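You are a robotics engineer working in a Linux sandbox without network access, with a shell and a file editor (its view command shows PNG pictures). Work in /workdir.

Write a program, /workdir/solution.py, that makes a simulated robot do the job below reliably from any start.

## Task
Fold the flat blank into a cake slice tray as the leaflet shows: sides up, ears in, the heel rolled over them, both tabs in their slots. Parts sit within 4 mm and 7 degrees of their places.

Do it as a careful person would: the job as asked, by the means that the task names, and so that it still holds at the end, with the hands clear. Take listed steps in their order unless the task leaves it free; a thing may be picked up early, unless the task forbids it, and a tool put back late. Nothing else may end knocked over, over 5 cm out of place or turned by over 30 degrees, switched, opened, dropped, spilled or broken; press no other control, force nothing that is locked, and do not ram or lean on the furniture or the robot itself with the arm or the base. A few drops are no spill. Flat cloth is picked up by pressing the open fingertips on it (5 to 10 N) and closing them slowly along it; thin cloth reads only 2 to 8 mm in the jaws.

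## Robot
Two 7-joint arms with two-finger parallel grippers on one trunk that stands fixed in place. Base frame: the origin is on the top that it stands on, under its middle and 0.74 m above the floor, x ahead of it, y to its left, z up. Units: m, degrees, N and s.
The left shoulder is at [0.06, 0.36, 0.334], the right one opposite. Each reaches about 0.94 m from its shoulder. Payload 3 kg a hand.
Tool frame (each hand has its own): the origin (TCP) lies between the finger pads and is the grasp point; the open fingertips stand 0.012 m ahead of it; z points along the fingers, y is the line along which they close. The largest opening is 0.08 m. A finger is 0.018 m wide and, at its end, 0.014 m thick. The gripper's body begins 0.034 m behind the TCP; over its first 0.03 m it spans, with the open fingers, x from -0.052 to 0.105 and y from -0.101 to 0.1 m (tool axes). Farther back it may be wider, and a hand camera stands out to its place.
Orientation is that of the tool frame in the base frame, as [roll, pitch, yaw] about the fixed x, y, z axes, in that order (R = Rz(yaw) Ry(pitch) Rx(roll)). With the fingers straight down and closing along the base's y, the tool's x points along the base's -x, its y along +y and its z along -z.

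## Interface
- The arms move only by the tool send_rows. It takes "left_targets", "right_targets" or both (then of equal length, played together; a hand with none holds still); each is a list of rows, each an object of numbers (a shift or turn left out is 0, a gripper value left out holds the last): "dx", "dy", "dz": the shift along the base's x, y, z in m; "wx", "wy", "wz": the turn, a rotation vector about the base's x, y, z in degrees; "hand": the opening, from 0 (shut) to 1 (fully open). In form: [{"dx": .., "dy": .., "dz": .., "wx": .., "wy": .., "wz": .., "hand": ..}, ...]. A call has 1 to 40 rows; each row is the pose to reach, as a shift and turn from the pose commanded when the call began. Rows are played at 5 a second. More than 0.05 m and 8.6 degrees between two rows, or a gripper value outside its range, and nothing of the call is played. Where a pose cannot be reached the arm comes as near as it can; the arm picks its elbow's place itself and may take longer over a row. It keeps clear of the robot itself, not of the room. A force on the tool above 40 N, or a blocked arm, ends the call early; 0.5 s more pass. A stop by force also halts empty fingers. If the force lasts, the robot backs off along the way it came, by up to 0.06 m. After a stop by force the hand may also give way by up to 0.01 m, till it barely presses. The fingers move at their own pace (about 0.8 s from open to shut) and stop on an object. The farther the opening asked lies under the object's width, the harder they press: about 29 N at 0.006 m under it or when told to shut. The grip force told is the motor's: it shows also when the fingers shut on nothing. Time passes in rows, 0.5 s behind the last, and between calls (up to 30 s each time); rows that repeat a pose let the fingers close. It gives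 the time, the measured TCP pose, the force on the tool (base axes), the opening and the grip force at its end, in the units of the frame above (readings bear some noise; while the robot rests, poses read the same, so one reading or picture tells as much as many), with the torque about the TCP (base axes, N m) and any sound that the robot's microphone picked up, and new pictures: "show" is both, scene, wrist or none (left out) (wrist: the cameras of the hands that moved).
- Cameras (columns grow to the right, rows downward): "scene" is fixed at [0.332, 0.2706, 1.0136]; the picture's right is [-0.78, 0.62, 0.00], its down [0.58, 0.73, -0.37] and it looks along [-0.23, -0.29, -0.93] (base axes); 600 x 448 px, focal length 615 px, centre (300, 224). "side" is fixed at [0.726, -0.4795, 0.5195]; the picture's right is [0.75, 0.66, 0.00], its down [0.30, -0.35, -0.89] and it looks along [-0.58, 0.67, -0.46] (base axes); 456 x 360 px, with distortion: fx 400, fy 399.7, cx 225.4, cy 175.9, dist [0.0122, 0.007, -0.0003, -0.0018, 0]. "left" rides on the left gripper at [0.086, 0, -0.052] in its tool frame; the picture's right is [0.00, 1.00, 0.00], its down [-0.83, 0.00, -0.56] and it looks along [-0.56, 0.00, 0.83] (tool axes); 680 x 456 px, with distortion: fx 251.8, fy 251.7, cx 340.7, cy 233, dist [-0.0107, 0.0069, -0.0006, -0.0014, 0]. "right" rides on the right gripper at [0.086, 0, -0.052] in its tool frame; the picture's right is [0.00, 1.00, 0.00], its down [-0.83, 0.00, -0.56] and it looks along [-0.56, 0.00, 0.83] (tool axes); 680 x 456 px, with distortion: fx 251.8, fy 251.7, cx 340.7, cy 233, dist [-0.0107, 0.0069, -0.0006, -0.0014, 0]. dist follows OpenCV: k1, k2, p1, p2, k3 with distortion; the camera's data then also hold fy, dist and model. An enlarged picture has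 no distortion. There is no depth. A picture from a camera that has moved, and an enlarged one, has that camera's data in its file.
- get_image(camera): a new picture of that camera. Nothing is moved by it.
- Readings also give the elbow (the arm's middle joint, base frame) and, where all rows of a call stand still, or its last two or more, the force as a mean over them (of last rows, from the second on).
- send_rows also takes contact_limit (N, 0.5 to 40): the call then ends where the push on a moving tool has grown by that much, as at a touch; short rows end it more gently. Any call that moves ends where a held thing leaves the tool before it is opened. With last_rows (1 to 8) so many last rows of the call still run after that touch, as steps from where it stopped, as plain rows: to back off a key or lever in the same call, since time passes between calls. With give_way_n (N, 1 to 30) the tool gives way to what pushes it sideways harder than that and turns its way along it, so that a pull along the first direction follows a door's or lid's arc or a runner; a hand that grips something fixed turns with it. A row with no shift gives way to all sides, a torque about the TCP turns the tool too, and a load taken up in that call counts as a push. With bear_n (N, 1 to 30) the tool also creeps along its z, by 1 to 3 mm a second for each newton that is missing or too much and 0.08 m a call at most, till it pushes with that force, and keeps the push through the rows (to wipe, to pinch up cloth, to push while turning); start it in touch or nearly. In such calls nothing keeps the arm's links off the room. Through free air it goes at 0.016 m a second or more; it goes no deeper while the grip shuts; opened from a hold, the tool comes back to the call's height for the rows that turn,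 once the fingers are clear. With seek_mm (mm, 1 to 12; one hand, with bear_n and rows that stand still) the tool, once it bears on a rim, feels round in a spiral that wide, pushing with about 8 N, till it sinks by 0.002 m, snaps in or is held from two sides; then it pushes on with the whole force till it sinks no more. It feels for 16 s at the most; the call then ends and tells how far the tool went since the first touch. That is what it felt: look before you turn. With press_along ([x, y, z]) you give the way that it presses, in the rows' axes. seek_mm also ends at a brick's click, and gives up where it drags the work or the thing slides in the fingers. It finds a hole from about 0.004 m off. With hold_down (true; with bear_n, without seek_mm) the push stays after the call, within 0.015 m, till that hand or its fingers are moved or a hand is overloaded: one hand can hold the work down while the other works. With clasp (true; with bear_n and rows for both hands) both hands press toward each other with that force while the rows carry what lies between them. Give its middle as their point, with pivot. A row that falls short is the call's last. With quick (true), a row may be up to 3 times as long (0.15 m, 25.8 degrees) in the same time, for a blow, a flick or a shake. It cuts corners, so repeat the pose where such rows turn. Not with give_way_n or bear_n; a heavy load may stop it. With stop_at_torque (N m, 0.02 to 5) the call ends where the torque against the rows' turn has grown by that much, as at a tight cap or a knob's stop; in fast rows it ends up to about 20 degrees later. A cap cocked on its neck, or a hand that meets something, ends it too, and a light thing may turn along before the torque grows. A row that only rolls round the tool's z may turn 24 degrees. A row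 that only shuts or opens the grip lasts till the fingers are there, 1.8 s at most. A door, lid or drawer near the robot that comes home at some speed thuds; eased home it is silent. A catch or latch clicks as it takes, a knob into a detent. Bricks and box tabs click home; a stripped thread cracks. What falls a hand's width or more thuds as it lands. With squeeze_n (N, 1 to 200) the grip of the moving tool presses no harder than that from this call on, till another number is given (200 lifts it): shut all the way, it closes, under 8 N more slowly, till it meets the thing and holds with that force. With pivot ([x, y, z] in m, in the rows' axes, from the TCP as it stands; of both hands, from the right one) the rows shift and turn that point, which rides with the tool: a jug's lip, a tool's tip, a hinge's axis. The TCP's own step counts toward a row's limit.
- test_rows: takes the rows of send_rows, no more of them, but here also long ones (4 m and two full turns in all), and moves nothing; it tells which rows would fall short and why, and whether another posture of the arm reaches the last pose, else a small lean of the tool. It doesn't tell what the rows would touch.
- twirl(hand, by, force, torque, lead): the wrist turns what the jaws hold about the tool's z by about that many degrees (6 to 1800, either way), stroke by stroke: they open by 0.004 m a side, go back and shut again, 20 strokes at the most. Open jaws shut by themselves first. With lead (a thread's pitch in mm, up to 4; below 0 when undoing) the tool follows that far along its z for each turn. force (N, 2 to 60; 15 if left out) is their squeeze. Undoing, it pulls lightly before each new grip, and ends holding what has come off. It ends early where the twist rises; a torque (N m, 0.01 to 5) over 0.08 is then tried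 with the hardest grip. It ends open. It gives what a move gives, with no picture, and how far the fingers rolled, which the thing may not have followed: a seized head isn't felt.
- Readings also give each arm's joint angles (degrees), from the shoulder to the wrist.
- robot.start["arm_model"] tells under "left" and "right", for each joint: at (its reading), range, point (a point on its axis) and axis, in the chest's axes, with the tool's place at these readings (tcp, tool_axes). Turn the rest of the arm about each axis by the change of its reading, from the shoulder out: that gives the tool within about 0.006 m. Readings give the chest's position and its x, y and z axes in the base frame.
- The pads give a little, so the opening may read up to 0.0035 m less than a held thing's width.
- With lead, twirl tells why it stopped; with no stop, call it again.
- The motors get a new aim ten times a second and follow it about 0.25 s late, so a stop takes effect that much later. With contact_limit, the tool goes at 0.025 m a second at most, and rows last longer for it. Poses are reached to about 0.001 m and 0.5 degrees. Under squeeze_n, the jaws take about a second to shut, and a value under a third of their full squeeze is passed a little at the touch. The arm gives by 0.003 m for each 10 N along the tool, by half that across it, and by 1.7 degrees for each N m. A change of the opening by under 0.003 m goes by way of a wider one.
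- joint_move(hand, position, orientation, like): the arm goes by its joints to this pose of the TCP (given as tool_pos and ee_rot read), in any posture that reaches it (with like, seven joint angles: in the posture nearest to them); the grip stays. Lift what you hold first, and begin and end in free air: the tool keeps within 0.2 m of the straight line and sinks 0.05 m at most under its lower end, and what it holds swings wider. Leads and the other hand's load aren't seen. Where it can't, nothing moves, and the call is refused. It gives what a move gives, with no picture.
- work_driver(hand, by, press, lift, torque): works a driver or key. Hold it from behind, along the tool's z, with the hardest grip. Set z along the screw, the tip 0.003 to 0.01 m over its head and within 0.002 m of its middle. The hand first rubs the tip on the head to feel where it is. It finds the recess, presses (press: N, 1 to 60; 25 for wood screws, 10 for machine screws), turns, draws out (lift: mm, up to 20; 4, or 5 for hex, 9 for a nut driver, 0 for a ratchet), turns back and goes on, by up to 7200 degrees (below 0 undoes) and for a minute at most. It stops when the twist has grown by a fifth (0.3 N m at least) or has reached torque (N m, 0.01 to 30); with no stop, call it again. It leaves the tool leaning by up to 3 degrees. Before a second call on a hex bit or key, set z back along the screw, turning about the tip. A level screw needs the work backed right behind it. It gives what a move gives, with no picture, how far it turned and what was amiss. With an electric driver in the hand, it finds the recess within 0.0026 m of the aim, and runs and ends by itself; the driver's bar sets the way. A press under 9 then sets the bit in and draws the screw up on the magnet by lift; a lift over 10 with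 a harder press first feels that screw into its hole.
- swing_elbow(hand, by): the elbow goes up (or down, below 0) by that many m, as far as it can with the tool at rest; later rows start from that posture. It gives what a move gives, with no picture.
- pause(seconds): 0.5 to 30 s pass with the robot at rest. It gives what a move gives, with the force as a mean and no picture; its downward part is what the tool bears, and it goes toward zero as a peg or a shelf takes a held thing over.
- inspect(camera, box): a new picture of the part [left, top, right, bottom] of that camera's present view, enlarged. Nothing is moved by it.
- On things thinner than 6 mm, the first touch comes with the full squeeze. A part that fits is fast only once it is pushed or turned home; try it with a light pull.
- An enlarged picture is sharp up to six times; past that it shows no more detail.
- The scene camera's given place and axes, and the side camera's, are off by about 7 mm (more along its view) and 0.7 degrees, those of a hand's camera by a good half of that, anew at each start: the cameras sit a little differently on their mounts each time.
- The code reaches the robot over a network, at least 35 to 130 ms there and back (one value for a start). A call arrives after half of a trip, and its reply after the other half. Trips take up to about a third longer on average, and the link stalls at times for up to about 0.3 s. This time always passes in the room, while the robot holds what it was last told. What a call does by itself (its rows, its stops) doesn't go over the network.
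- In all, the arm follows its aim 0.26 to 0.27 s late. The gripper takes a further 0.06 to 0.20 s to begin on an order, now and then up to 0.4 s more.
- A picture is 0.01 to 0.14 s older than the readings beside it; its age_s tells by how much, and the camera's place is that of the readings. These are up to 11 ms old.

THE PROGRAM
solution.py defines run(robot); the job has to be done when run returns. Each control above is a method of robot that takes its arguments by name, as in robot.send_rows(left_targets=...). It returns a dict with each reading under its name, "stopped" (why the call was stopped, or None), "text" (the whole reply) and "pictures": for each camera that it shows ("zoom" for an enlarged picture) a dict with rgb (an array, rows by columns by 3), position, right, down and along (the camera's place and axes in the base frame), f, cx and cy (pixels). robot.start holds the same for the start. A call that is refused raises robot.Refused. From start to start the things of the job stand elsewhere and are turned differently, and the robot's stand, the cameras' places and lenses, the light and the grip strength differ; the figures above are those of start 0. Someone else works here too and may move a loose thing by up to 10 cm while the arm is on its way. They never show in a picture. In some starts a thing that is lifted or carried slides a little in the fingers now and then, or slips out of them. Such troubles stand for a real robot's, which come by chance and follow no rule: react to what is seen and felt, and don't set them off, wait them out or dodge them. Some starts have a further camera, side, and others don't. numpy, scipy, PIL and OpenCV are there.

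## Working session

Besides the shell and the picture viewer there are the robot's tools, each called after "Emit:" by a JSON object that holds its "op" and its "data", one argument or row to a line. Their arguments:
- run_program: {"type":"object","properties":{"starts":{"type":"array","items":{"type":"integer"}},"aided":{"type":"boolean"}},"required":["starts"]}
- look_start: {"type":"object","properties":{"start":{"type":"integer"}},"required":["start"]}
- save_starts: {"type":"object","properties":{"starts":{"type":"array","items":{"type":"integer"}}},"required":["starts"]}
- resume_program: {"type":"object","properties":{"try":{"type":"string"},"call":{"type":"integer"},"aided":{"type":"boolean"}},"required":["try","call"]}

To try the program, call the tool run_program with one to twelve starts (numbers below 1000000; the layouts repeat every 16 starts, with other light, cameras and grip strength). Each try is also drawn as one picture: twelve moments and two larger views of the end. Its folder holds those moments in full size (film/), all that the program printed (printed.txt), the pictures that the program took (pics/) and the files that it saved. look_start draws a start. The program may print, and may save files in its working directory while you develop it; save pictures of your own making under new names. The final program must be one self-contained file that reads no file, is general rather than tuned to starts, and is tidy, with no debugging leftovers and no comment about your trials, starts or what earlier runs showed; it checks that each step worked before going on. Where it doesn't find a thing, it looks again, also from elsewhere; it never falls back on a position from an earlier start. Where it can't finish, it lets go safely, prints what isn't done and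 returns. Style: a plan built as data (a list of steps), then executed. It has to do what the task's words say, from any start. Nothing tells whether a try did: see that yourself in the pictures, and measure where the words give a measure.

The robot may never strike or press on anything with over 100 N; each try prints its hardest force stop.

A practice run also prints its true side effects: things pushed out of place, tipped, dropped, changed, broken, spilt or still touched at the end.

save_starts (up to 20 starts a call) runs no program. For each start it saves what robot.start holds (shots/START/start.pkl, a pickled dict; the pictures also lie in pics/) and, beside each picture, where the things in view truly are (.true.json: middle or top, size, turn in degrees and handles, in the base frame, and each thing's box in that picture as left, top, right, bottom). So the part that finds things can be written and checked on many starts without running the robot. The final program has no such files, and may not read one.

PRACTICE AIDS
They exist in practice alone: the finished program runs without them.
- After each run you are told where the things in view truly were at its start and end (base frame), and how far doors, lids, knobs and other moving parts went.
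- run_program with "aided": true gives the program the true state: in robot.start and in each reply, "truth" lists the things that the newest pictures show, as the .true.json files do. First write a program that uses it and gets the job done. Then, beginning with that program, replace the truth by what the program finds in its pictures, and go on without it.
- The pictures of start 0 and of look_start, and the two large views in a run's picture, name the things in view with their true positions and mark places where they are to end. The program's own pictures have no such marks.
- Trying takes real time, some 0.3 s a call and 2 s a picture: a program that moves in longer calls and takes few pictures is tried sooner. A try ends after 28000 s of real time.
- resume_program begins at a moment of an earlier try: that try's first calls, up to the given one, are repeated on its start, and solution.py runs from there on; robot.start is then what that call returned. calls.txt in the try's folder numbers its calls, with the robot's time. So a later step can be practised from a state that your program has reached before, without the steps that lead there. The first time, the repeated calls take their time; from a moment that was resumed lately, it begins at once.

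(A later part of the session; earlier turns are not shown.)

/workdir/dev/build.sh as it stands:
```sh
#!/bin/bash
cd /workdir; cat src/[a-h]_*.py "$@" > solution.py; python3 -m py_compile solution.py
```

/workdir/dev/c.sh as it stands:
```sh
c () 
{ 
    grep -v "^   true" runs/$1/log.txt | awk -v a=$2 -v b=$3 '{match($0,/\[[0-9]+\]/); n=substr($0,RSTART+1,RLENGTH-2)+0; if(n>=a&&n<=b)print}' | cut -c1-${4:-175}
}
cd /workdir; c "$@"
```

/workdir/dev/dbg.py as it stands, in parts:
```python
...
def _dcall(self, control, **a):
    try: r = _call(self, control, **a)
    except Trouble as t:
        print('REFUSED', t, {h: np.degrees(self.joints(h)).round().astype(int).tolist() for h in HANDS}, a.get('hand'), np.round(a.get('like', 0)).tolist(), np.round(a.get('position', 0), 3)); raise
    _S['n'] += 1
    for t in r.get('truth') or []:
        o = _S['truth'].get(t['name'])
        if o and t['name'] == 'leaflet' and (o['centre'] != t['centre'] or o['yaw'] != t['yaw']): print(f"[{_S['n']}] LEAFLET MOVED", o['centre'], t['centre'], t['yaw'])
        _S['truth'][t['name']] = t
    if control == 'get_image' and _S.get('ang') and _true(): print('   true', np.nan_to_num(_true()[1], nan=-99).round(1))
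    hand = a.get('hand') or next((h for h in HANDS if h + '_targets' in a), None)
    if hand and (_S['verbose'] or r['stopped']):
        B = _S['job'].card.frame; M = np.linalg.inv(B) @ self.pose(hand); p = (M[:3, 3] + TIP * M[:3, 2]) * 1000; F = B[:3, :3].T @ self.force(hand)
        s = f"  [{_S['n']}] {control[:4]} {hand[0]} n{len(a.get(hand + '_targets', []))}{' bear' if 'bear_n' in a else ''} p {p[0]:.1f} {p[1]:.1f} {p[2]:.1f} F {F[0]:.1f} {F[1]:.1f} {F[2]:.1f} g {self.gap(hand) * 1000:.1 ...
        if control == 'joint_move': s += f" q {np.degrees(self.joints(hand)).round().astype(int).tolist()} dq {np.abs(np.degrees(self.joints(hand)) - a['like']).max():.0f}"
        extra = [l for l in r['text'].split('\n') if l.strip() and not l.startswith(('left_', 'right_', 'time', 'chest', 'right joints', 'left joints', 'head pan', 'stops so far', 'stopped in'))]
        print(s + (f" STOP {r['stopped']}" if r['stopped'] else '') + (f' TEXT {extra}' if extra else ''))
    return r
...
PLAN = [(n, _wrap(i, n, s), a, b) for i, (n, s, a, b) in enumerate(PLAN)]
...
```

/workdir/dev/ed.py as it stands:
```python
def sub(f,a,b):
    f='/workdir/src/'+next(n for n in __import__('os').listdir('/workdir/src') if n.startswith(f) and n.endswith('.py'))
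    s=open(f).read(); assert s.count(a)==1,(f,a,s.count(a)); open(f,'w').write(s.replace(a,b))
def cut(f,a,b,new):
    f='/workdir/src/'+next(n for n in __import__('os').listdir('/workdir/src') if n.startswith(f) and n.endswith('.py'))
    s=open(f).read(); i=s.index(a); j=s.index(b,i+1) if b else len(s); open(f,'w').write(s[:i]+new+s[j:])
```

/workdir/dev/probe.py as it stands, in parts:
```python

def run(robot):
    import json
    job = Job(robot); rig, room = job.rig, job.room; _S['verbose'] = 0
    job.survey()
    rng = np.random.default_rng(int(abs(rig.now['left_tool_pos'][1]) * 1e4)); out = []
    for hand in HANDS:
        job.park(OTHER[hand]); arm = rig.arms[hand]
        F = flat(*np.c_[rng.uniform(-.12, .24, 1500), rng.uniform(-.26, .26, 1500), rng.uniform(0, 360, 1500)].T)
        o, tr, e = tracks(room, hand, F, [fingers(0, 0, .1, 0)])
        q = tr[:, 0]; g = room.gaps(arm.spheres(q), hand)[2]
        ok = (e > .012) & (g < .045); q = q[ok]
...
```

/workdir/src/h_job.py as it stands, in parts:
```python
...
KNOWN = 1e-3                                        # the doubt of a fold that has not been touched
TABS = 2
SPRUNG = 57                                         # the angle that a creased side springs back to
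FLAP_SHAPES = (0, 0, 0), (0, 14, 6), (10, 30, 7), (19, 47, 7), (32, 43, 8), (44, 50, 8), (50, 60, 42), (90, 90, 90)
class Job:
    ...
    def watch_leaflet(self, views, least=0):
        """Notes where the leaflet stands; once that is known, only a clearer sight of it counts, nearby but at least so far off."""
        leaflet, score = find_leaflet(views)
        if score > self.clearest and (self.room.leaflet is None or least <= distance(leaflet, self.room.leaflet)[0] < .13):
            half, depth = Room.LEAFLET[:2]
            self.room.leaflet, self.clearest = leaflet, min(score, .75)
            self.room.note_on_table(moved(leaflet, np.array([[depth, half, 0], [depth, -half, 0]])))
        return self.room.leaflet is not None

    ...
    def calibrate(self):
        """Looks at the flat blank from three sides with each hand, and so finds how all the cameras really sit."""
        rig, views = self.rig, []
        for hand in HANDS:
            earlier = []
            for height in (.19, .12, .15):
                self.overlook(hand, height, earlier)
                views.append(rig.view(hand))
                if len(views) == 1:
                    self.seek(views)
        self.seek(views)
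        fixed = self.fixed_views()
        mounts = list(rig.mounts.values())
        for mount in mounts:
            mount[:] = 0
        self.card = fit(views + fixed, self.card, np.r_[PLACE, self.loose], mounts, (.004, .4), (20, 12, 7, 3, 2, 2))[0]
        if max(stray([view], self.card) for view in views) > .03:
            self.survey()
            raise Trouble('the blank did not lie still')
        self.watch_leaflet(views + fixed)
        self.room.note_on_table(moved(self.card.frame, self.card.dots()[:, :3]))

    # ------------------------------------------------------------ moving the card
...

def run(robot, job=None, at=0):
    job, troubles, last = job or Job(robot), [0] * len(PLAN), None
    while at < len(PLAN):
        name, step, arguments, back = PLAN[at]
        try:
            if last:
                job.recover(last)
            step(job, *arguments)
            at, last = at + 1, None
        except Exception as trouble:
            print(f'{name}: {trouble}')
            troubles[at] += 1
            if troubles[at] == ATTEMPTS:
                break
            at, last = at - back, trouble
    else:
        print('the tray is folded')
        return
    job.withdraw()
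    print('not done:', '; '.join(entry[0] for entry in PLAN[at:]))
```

```bash
cd /workdir; for r in runs/07[014]_*; do echo "## $r"; awk '/take the hands off/{f=1} f&&/ fit /' $r/log.txt | cut -c1-150 | sed 's/moved.*folds/folds/' ; done | cut -c1-140 | head -120; dev/c.sh 074_start105 133 147 | awk '!/ fit /||!s[$1]++'
```

```text
## runs/070_start14
[393] fit 0.2430 -0.1189 -70.3 folds [ 90 86 108 108 88 90 90] agree 1.15 105 stray 0.00 doubt 0.5 0.5 0.1 | err 2.3 -0.3 -0.3
[393] fit 0.2434 -0.1194 -70.2 folds [ 91 86 107 108 4 2 2] agree 0.87 84 stray 0.25 doubt 0.7 0.9 0.2 | err 2.9 0.0 -0.2 true
[393] fit 0.2433 -0.1192 -70.2 folds [ 91 86 105 108 -2 13 5] agree 0.87 86 stray 0.25 doubt 0.7 0.9 0.2 | err 2.7 -0.0 -0.2 
[393] fit 0.2435 -0.1194 -70.3 folds [ 91 86 107 108 3 28 5] agree 0.81 81 stray 0.32 doubt 0.7 0.9 0.2 | err 2.9 -0.0 -0.3 tr
[393] fit 0.2435 -0.1196 -70.3 folds [ 91 86 107 108 19 47 7] agree 0.80 78 stray 0.35 doubt 0.7 0.9 0.2 | err 3.1 0.0 -0.3 tr
[393] fit 0.2435 -0.1197 -70.2 folds [ 91 87 108 108 35 43 8] agree 0.80 82 stray 0.30 doubt 0.7 0.9 0.2 | err 3.3 0.0 -0.2 t
[393] fit 0.2434 -0.1195 -70.2 folds [ 91 86 107 108 49 50 8] agree 0.82 81 stray 0.27 doubt 0.7 0.9 0.2 | err 3.0 -0.0 -0.2 
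[393] fit 0.2434 -0.1197 -70.2 folds [ 91 87 108 108 42 69 48] agree 1.19 90 stray 0.19 doubt 0.7 0.9 0.1 | err 3.2 -0.1 -0.2
[393] fit 0.2430 -0.1189 -70.2 folds [ 90 86 108 108 88 89 90] agree 1.14 103 stray 0.00 doubt 0.5 0.5 0.1 | err 2.3 -0.2 -0.
## runs/070_start15
[221] fit 0.2211 0.1338 68.0 folds [ 90 89 108 108 85 90 90] agree 1.20 114 stray 0.01 doubt 0.4 0.7 0.2 | err 2.7 1.2 -1.0 tru
[221] fit 0.2212 0.1343 68.1 folds [ 91 89 108 108 4 2 2] agree 0.94 91 stray 0.26 doubt 0.4 0.7 0.2 | err 3.2 1.4 -0.9 true 
[221] fit 0.2213 0.1343 68.1 folds [ 91 89 108 108 -3 13 5] agree 0.94 91 stray 0.26 doubt 0.4 0.7 0.2 | err 3.3 1.3 -0.9 tru
[221] fit 0.2212 0.1344 68.1 folds [ 91 89 108 108 10 30 7] agree 0.87 86 stray 0.33 doubt 0.4 0.7 0.2 | err 3.3 1.3 -0.9 tru
[221] fit 0.2212 0.1343 68.1 folds [ 91 89 108 108 19 47 7] agree 0.90 88 stray 0.34 doubt 0.4 0.7 0.2 | err 3.2 1.3 -0.9 tru
[221] fit 0.2212 0.1344 68.1 folds [ 91 89 108 108 29 43 8] agree 0.88 88 stray 0.31 doubt 0.4 0.7 0.2 | err 3.3 1.3 -0.9 tru
[221] fit 0.2212 0.1344 68.1 folds [ 91 89 108 108 49 50 8] agree 0.90 90 stray 0.28 doubt 0.4 0.7 0.2 | err 3.3 1.4 -0.9 tru
[221] fit 0.2213 0.1346 68.0 folds [ 91 89 108 108 41 70 47] agree 1.27 95 stray 0.20 doubt 0.4 0.7 0.2 | err 3.5 1.3 -1.0 tr
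[221] fit 0.2212 0.1341 68.0 folds [ 90 89 108 108 85 92 90] agree 1.23 113 stray 0.01 doubt 0.4 0.7 0.2 | err 3.0 1.2 -1.0 tr
## runs/070_start2
[481] fit 0.2272 -0.2280 -70.2 folds [ 89 88 108 108 88 90 90] agree 1.28 112 stray 0.00 doubt 0.3 0.6 0.1 | err 0.2 -0.3 -0.2
[481] fit 0.2270 -0.2292 -70.2 folds [ 89 89 108 105 2 1 1] agree 0.97 92 stray 0.26 doubt 0.3 1.2 0.1 | err 1.3 -0.8 -0.2 
[481] fit 0.2271 -0.2295 -70.2 folds [ 89 89 108 107 -5 11 4] agree 0.96 93 stray 0.26 doubt 0.4 1.2 0.2 | err 1.6 -0.8 -0.
[481] fit 0.2270 -0.2296 -70.2 folds [ 89 89 108 107 12 30 7] agree 0.91 92 stray 0.35 doubt 0.4 1.3 0.2 | err 1.7 -0.9 -0.
[481] fit 0.2270 -0.2289 -70.2 folds [ 88 88 108 106 19 47 7] agree 0.90 91 stray 0.35 doubt 0.4 1.3 0.2 | err 1.1 -0.8 -0.
[481] fit 0.2270 -0.2290 -70.2 folds [ 89 88 108 107 23 42 8] agree 0.91 92 stray 0.35 doubt 0.4 1.3 0.2 | err 1.1 -0.7 -0.
[481] fit 0.2269 -0.2285 -70.2 folds [ 88 88 108 105 41 50 8] agree 0.92 92 stray 0.29 doubt 0.4 1.2 0.2 | err 0.7 -0.7 -0.
[481] fit 0.2271 -0.2295 -70.2 folds [ 89 89 108 108 34 72 50] agree 1.24 96 stray 0.21 doubt 0.3 1.2 0.1 | err 1.7 -0.8 -0.
[481] fit 0.2270 -0.2280 -70.2 folds [ 88 88 108 108 88 90 90] agree 1.28 113 stray 0.00 doubt 0.3 0.6 0.1 | err 0.2 -0.4 -
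## runs/070_start37
[280] fit 0.2726 0.0729 41.2 folds [ 90 90 108 108 88 89 90] agree 1.26 103 stray 0.01 doubt 0.5 0.5 0.2 | err 2.8 -0.4 0.2 t
[280] fit 0.2718 0.0725 41.3 folds [ 89 89 103 108 33 -26 -33] agree 1.19 92 stray 0.26 doubt 0.7 0.6 0.2 | err 2.0 -0.1 0.3
[280] fit 0.2725 0.0730 41.2 folds [ 89 89 102 108 -7 10 3] agree 0.95 87 stray 0.27 doubt 0.7 0.6 0.2 | err 2.8 -0.4 0.2 tru
[280] fit 0.2726 0.0729 41.2 folds [ 89 89 102 108 10 30 7] agree 0.89 82 stray 0.36 doubt 0.7 0.6 0.2 | err 2.9 -0.4 0.2 tru
[280] fit 0.2722 0.0727 41.3 folds [ 89 89 103 108 25 47 7] agree 0.88 84 stray 0.37 doubt 0.7 0.6 0.2 | err 2.4 -0.2 0.3 tru
[280] fit 0.2725 0.0728 41.2 folds [ 89 89 103 108 39 43 8] agree 0.88 82 stray 0.32 doubt 0.7 0.6 0.2 | err 2.7 -0.4 0.2 tru
[280] fit 0.2727 0.0729 41.2 folds [ 89 89 104 108 40 50 8] agree 0.87 84 stray 0.31 doubt 0.7 0.6 0.2 | err 2.9 -0.4 0.2 tru
[280] fit 0.2732 0.0734 41.2 folds [ 90 90 108 108 33 72 49] agree 1.24 90 stray 0.22 doubt 0.6 0.6 0.2 | err 3.6 -0.4 0.2 tr
[280] fit 0.2725 0.0728 41.3 folds [ 90 90 108 108 88 86 90] agree 1.25 103 stray 0.01 doubt 0.6 0.5 0.2 | err 2.8 -0.4 0.3 t
## runs/071_start17
[294] fit 0.2806 -0.1032 -83.8 folds [ 88 88 108 108 87 90 90] agree 1.14 100 stray 0.01 doubt 0.4 0.7 0.1 | err 1.2 -0.1 0.2
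[294] fit 0.2812 -0.1047 -83.8 folds [ 89 88 108 108 5 2 2] agree 0.88 87 stray 0.27 doubt 0.6 1.2 0.1 | err 2.7 0.4 0.2 true
[294] fit 0.2812 -0.1046 -83.8 folds [ 89 88 108 108 -2 13 5] agree 0.89 85 stray 0.27 doubt 0.6 1.2 0.1 | err 2.7 0.4 0.2 tr
[294] fit 0.2812 -0.1045 -83.8 folds [ 89 88 108 108 14 31 8] agree 0.82 82 stray 0.30 doubt 0.6 1.2 0.1 | err 2.5 0.3 0.2 tr
[294] fit 0.2812 -0.1045 -83.8 folds [ 89 88 108 108 19 47 7] agree 0.82 79 stray 0.28 doubt 0.6 1.2 0.1 | err 2.6 0.4 0.2 tr
[294] fit 0.2813 -0.1047 -83.8 folds [ 89 88 108 108 32 43 8] agree 0.80 79 stray 0.23 doubt 0.6 1.2 0.1 | err 2.7 0.4 0.2 tr
[294] fit 0.2812 -0.1046 -83.8 folds [ 89 88 108 108 48 50 8] agree 0.81 78 stray 0.22 doubt 0.6 1.2 0.1 | err 2.6 0.4 0.2 tr
[294] fit 0.2813 -0.1048 -83.8 folds [ 89 88 108 108 44 68 48] agree 1.11 91 stray 0.17 doubt 0.6 1.2 0.1 | err 2.8 0.5 0.2 t
[294] fit 0.2807 -0.1032 -83.9 folds [ 88 88 108 108 87 90 90] agree 1.14 99 stray 0.01 doubt 0.4 0.7 0.1 | err 1.2 -0.1 0.1 
## runs/071_start21
[313] fit 0.2568 0.1310 73.6 folds [ 88 89 108 108 87 89 90] agree 1.25 116 stray 0.00 doubt 0.3 0.6 0.2 | err 2.0 0.0 -0.4
[313] fit 0.2572 0.1322 73.6 folds [ 88 90 108 107 4 2 2] agree 0.93 95 stray 0.26 doubt 0.4 0.7 0.2 | err 3.2 -0.1 -0.4 tr
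[313] fit 0.2572 0.1320 73.6 folds [ 88 90 108 105 -2 13 5] agree 0.94 93 stray 0.26 doubt 0.4 0.7 0.2 | err 3.0 -0.1 -0.4 
[313] fit 0.2571 0.1320 73.6 folds [ 88 90 108 105 6 29 6] agree 0.87 90 stray 0.33 doubt 0.4 0.7 0.2 | err 3.0 -0.0 -0.4 t
[313] fit 0.2572 0.1320 73.5 folds [ 88 90 108 105 19 47 7] agree 0.86 91 stray 0.30 doubt 0.4 0.7 0.2 | err 3.1 -0.1 -0.5 
[313] fit 0.2572 0.1323 73.5 folds [ 89 90 108 108 54 53 17] agree 0.90 94 stray 0.21 doubt 0.4 0.7 0.2 | err 3.4 -0.1 -0.5
[313] fit 0.2571 0.1319 73.6 folds [ 88 90 108 107 50 50 8] agree 0.88 93 stray 0.25 doubt 0.4 0.7 0.2 | err 2.9 -0.0 -0.4 
[313] fit 0.2571 0.1322 73.5 folds [ 89 90 108 108 43 68 47] agree 1.27 96 stray 0.20 doubt 0.4 0.7 0.2 | err 3.2 -0.0 -0.5
[313] fit 0.2569 0.1311 73.6 folds [ 88 90 108 108 87 85 90] agree 1.25 117 stray 0.00 doubt 0.3 0.6 0.2 | err 2.1 -0.0 -0.
## runs/071_start24
[251] fit 0.2462 0.1233 71.2 folds [ 90 87 108 108 88 89 90] agree 1.26 115 stray 0.00 doubt 0.3 0.6 0.2 | err 1.5 -1.0 0.2 
[251] fit 0.2462 0.1231 71.0 folds [ 89 87 104 108 3 1 1] agree 0.98 96 stray 0.27 doubt 0.3 0.8 0.2 | err 1.4 -1.3 0.0 tru
[251] fit 0.2463 0.1235 71.1 folds [ 89 87 104 108 -4 12 4] agree 0.98 94 stray 0.27 doubt 0.3 0.8 0.2 | err 1.7 -1.1 0.1 t
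[251] fit 0.2462 0.1233 71.1 folds [ 89 87 104 108 10 30 7] agree 0.92 91 stray 0.34 doubt 0.3 0.8 0.2 | err 1.5 -1.2 0.1 t
[251] fit 0.2463 0.1236 71.1 folds [ 89 88 104 108 19 47 7] agree 0.91 89 stray 0.35 doubt 0.3 0.8 0.2 | err 1.8 -1.1 0.1 t
[251] fit 0.2463 0.1237 71.1 folds [ 90 87 105 108 44 43 8] agree 0.91 89 stray 0.29 doubt 0.3 0.8 0.2 | err 1.9 -1.1 0.1 t
[251] fit 0.2463 0.1238 71.2 folds [ 90 87 106 108 47 50 8] agree 0.91 89 stray 0.26 doubt 0.3 0.7 0.2 | err 2.1 -1.0 0.2 tr
[251] fit 0.2464 0.1239 71.2 folds [ 90 87 108 108 39 70 48] agree 1.26 95 stray 0.21 doubt 0.3 0.8 0.2 | err 2.2 -1.0 0.2 t
[251] fit 0.2463 0.1234 71.2 folds [ 90 87 108 108 88 86 90] agree 1.26 113 stray 0.00 doubt 0.3 0.6 0.2 | err 1.6 -1.0 0.2 
## runs/071_start30
[319] fit 0.2467 -0.1338 -69.7 folds [ 90 88 108 108 86 90 90] agree 1.11 99 stray 0.01 doubt 0.6 0.7 0.2 | err 3.0 0.0 0.3 tr
[319] fit 0.2473 -0.1345 -69.7 folds [ 90 88 108 108 3 1 1] agree 0.86 81 stray 0.25 doubt 0.8 1.0 0.2 | err 4.0 0.4 0.3 true [
[319] fit 0.2473 -0.1345 -69.7 folds [ 90 88 108 108 -4 12 4] agree 0.83 78 stray 0.25 doubt 0.8 1.0 0.2 | err 3.9 0.3 0.3 tru
[319] fit 0.2473 -0.1344 -69.7 folds [ 90 88 108 108 11 30 7] agree 0.80 74 stray 0.33 doubt 0.8 1.0 0.2 | err 3.8 0.3 0.3 tru
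[319] fit 0.2473 -0.1344 -69.7 folds [ 90 88 108 108 19 47 7] agree 0.80 76 stray 0.34 doubt 0.7 0.9 0.2 | err 3.8 0.3 0.3 true
[319] fit 0.2473 -0.1345 -69.7 folds [ 90 88 108 108 43 43 8] agree 0.82 79 stray 0.28 doubt 0.8 1.0 0.2 | err 3.9 0.3 0.3 tru
[319] fit 0.2473 -0.1345 -69.7 folds [ 90 88 108 108 85 50 8] agree 0.88 89 stray 0.11 doubt 0.8 0.9 0.2 | err 3.9 0.4 0.3 tru
[319] fit 0.2471 -0.1345 -69.6 folds [ 90 88 108 108 40 70 48] agree 1.16 82 stray 0.19 doubt 0.8 1.0 0.2 | err 3.8 0.3 0.4 tr
[319] fit 0.2469 -0.1340 -69.7 folds [ 90 88 108 108 86 90 90] agree 1.12 100 stray 0.01 doubt 0.7 0.8 0.2 | err 3.3 0.2 0.3 t
## runs/074_start103
[249] fit 0.3164 0.0772 46.8 folds [ 89 88 108 108 90 90 90] agree 1.36 104 stray 0.00 doubt 0.4 0.5 0.2 | err 2.3 -1.1 -0.2
[249] fit 0.3176 0.0785 46.9 folds [ 91 89 107 108 1 0 0] agree 0.96 90 stray 0.26 doubt 0.5 0.6 0.2 | err 4.1 -0.9 -0.1 tru
[249] fit 0.3177 0.0786 46.9 folds [ 91 89 107 108 -6 11 3] agree 0.95 91 stray 0.26 doubt 0.5 0.6 0.2 | err 4.1 -0.9 -0.1 t
[249] fit 0.3176 0.0785 46.9 folds [ 91 90 107 108 8 30 7] agree 0.87 86 stray 0.34 doubt 0.5 0.6 0.2 | err 4.1 -0.9 -0.1 tr
[249] fit 0.3176 0.0785 46.9 folds [ 91 89 107 108 26 47 7] agree 0.88 86 stray 0.35 doubt 0.5 0.6 0.2 | err 4.1 -0.9 -0.1 t
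[249] fit 0.3177 0.0785 46.9 folds [ 91 89 108 108 40 43 8] agree 0.87 87 stray 0.36 doubt 0.5 0.6 0.2 | err 4.2 -0.9 -0.1 t
[249] fit 0.3177 0.0786 46.9 folds [ 91 90 108 108 41 50 8] agree 0.88 88 stray 0.34 doubt 0.5 0.6 0.2 | err 4.2 -0.9 -0.1 t
[249] fit 0.3178 0.0787 46.9 folds [ 91 89 108 108 33 72 50] agree 1.28 90 stray 0.21 doubt 0.5 0.6 0.2 | err 4.3 -0.9 -0.1 
[249] fit 0.3164 0.0771 46.8 folds [ 89 88 108 108 90 89 90] agree 1.35 102 stray 0.00 doubt 0.4 0.5 0.2 | err 2.2 -1.1 -0.2
## runs/074_start105
[246] fit 0.3452 0.0924 61.0 folds [ 89 88 108 108 88 90 90] agree 1.15 93 stray 0.00 doubt 0.4 0.6 0.2 | err 1.1 -0.0 0.0 tru
[246] fit 0.3454 0.0928 61.0 folds [ 89 88 108 107 34 -26 -34] agree 1.04 84 stray 0.25 doubt 0.5 0.7 0.2 | err 1.6 -0.0 0.0 t
[246] fit 0.3458 0.0932 61.1 folds [ 89 89 108 106 -7 11 3] agree 0.86 77 stray 0.27 doubt 0.5 0.7 0.2 | err 2.1 -0.1 0.1 tr
[246] fit 0.3457 0.0933 61.0 folds [ 89 89 108 108 10 30 7] agree 0.79 76 stray 0.35 doubt 0.5 0.7 0.2 | err 2.2 -0.1 0.0 tr
[246] fit 0.3457 0.0931 61.0 folds [ 89 88 108 108 20 47 7] agree 0.80 75 stray 0.35 doubt 0.5 0.7 0.2 | err 2.0 -0.1 -0.0 tr
[246] fit 0.3458 0.0935 61.0 folds [ 89 89 108 108 40 43 8] agree 0.79 77 stray 0.32 doubt 0.5 0.7 0.2 | err 2.4 -0.1 0.0 true 
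[246] fit 0.3457 0.0932 61.0 folds [ 89 89 108 108 42 50 8] agree 0.82 79 stray 0.31 doubt 0.5 0.7 0.2 | err 2.1 -0.1 0.0 tr
[246] fit 0.3460 0.0937 61.0 folds [ 89 89 108 108 34 71 49] agree 1.16 82 stray 0.22 doubt 0.5 0.7 0.2 | err 2.6 -0.2 -0.0 
[246] fit 0.3453 0.0924 61.0 folds [ 89 88 108 108 88 86 90] agree 1.14 96 stray 0.00 doubt 0.4 0.6 0.2 | err 1.2 -0.1 0.0 t
## runs/074_start132
[238] fit 0.2841 0.0662 52.2 folds [ 88 89 108 108 88 90 90] agree 1.21 101 stray 0.00 doubt 0.4 0.6 0.2 | err 1.3 -1.1 -0.8 t
[238] fit 0.2843 0.0662 52.3 folds [ 88 89 103 108 1 1 1] agree 0.91 83 stray 0.27 doubt 0.5 0.7 0.2 | err 1.4 -1.1 -0.7 true 
[238] fit 0.2845 0.0663 52.4 folds [ 88 89 103 108 -6 11 4] agree 0.90 82 stray 0.26 doubt 0.5 0.7 0.2 | err 1.6 -1.1 -0.6 tru
[238] fit 0.2846 0.0666 52.4 folds [ 89 89 107 108 9 30 7] agree 0.89 83 stray 0.34 doubt 0.5 0.7 0.2 | err 1.9 -1.0 -0.6 true
[238] fit 0.2844 0.0662 52.4 folds [ 88 89 106 108 19 47 7] agree 0.86 80 stray 0.35 doubt 0.5 0.7 0.2 | err 1.5 -1.1 -0.6 tru
[238] fit 0.2844 0.0662 52.4 folds [ 88 89 106 108 41 43 8] agree 0.85 78 stray 0.35 doubt 0.5 0.7 0.2 | err 1.6 -1.1 -0.6 tru
[238] fit 0.2844 0.0664 52.4 folds [ 89 89 106 108 42 50 8] agree 0.84 78 stray 0.33 doubt 0.5 0.7 0.2 | err 1.7 -1.1 -0.6 tru
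[238] fit 0.2846 0.0668 52.3 folds [ 89 89 108 108 35 71 49] agree 1.28 91 stray 0.21 doubt 0.5 0.7 0.2 | err 2.1 -1.0 -0.7 tr
[238] fit 0.2842 0.0661 52.3 folds [ 88 89 108 108 88 88 90] agree 1.20 101 stray 0.00 doubt 0.4 0.6 0.2 | err 1.2 -1.2 -0.7 t
## runs/074_start138
[254] fit 0.2549 0.1240 70.3 folds [ 89 88 108 108 89 90 90] agree 1.22 108 stray 0.00 doubt 0.3 0.6 0.2 | err 0.5 -0.3 0.3 
[254] fit 0.2550 0.1242 70.2 folds [ 89 88 103 108 3 1 1] agree 0.94 94 stray 0.26 doubt 0.3 0.8 0.2 | err 0.7 -0.4 0.2 true
[254] fit 0.2551 0.1249 70.3 folds [ 89 88 103 108 -4 12 4] agree 0.98 95 stray 0.26 doubt 0.3 0.8 0.2 | err 1.4 -0.1 0.3 tr
[254] fit 0.2550 0.1241 70.3 folds [ 89 88 104 108 8 30 7] agree 0.89 91 stray 0.33 doubt 0.3 0.8 0.2 | err 0.6 -0.3 0.3 tru
[254] fit 0.2551 0.1247 70.3 folds [ 89 88 103 108 19 47 7] agree 0.92 88 stray 0.35 doubt 0.3 0.8 0.2 | err 1.2 -0.1 0.3 tru
[254] fit 0.2549 0.1240 70.3 folds [ 89 88 105 108 38 43 8] agree 0.88 89 stray 0.35 doubt 0.3 0.8 0.2 | err 0.5 -0.3 0.3 tr
[254] fit 0.2552 0.1250 70.2 folds [ 89 88 108 108 89 52 9] agree 1.00 97 stray 0.16 doubt 0.3 0.7 0.2 | err 1.5 -0.3 0.2 tr
[254] fit 0.2551 0.1251 70.3 folds [ 89 88 108 108 38 70 49] agree 1.25 97 stray 0.21 doubt 0.3 0.8 0.2 | err 1.6 -0.1 0.3 tr
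[254] fit 0.2549 0.1240 70.2 folds [ 89 88 108 108 89 87 90] agree 1.20 107 stray 0.00 doubt 0.3 0.6 0.2 | err 0.5 -0.4 0.2 
  [133] send r n2 p -10.1 19.1 62.1 F -0.2 1.2 0.0 g 80.0/0
  [134] join r n0 p -14.2 -57.4 75.5 F 0.2 0.1 0.4 g 80.0/0 q [58, 3, -42, 160, -153, -6, -13] dq 2
  [135] join r n0 p -21.9 -128.4 105.9 F 0.0 0.1 -1.2 g 80.0/0 q [56, -1, -44, 156, -151, -1, -10] dq 3
  [136] join r n0 p 68.5 -266.1 254.6 F -0.1 -0.2 -0.2 g 80.0/0 q [45, -12, -24, 149, -106, 11, -5] dq 1
  [137] join r n0 p 72.0 -294.3 332.9 F -1.0 -0.0 -0.4 g 80.0/0 q [32, -18, -6, 147, -67, 20, -6] dq 2
  [138] join r n0 p -42.3 -324.6 425.5 F -0.9 1.2 0.3 g 80.0/0 q [16, -22, 1, 136, -32, 38, -5] dq 0
  [139] join r n0 p -71.8 -301.3 496.8 F -0.2 0.7 0.4 g 80.0/0 q [1, -25, 9, 126, 4, 55, -5] dq 1
  [140] join r n0 p -137.8 -132.6 458.2 F 1.1 -0.4 0.0 g 80.0/0 q [0, -40, 0, 135, 0, 84, 0] dq 0
[141] fit 0.2438 -0.2495 100.4 moved [-0.198 0.769] -0.0 folds [59 57 0 0 0 0 0] agree 0.82 65 stray 0.00 doubt 0.3 0.4 0.1 | err 0.6 -0.1 -0.6 true [59 58 0 0 0 0 0]
  [142] send l n7 p 199.7 -0.3 20.1 F -0.3 -0.3 1.0 g 79.6/0
  [143] send l n5 p 165.6 0.4 19.9 F 0.3 0.2 -0.3 g 79.6/0
  [144] send l n5 p 165.1 0.4 20.0 F 0.6 0.5 -0.6 g 16.9/9
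[145] LEAFLET MOVED [0.492, -0.094, 0.133] [0.493, -0.093, 0.133] -97.0
  [145] send l n32 p 371.3 -172.3 19.8 F -0.3 -0.0 0.2 g 16.6/9
[145] setup ears of 1: ease 9 merit -7 [ 0.291 -0.009] 70 tip left -90 way 1 [[5, -2, 27, 165, 4, 17, -81], [-40, 20, 84, 159, -49, 27, -71]] t 546
  [146] send l n2 p 177.9 -17.4 19.9 F -0.1 1.1 0.5 g 16.6/9
[146] setup ears of 1: ease 5 merit -9 [0.298 0.003] 65 tip left -90 way 1 [[4, 18, 20, 156, -42, 9, -50], [28, 1, 27, 161, -2, 18, -98]] t 548
  [147] send l n10 p 240.2 -8.7 19.8 F -0.5 -0.8 0.6 g 16.5/9
[147] setup ears of 1: ease 14 merit 4 [0.325 0.074] 60 tip left 90 way 0 [[-8, 19, 20, 155, -43, 9, -67], [51, 10, 7, 147, -3, 23, 91]] t 551
```

```bash
cd /workdir; cat > /tmp/e.py <<'EOF'
exec(open('/workdir/dev/ed.py').read())
sub('h','''        self.watch_leaflet(views + fixed)
''','''        self.watch_leaflet(views + fixed)
        self.clearest = CLEAR                       # from here on the arms hide parts of it
''')
sub('h','min(score, .75)','min(score, CLEAR)')
sub('h','''TABS = 2
''','''CLEAR = .75                                         # the score of a sight that leaves no doubt
TABS = 2
''')
sub('h','''def run(robot, job=None, at=0):
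    job, troubles, last = job or Job(robot), [0] * len(PLAN), None
''','''def run(robot):
    job, troubles, at, last = Job(robot), [0] * len(PLAN), 0, None
''')
EOF
python3 /tmp/e.py; sed -i "s/if o and t\['name'\] == 'leaflet' and/if t['name'] == 'leaflet' and abs(t['centre'][1]) > .5: continue\n        if o and t['name'] == 'leaflet' and/" dev/dbg.py; dev/build.sh dev/dbg.py
```

```text
(no output)
```

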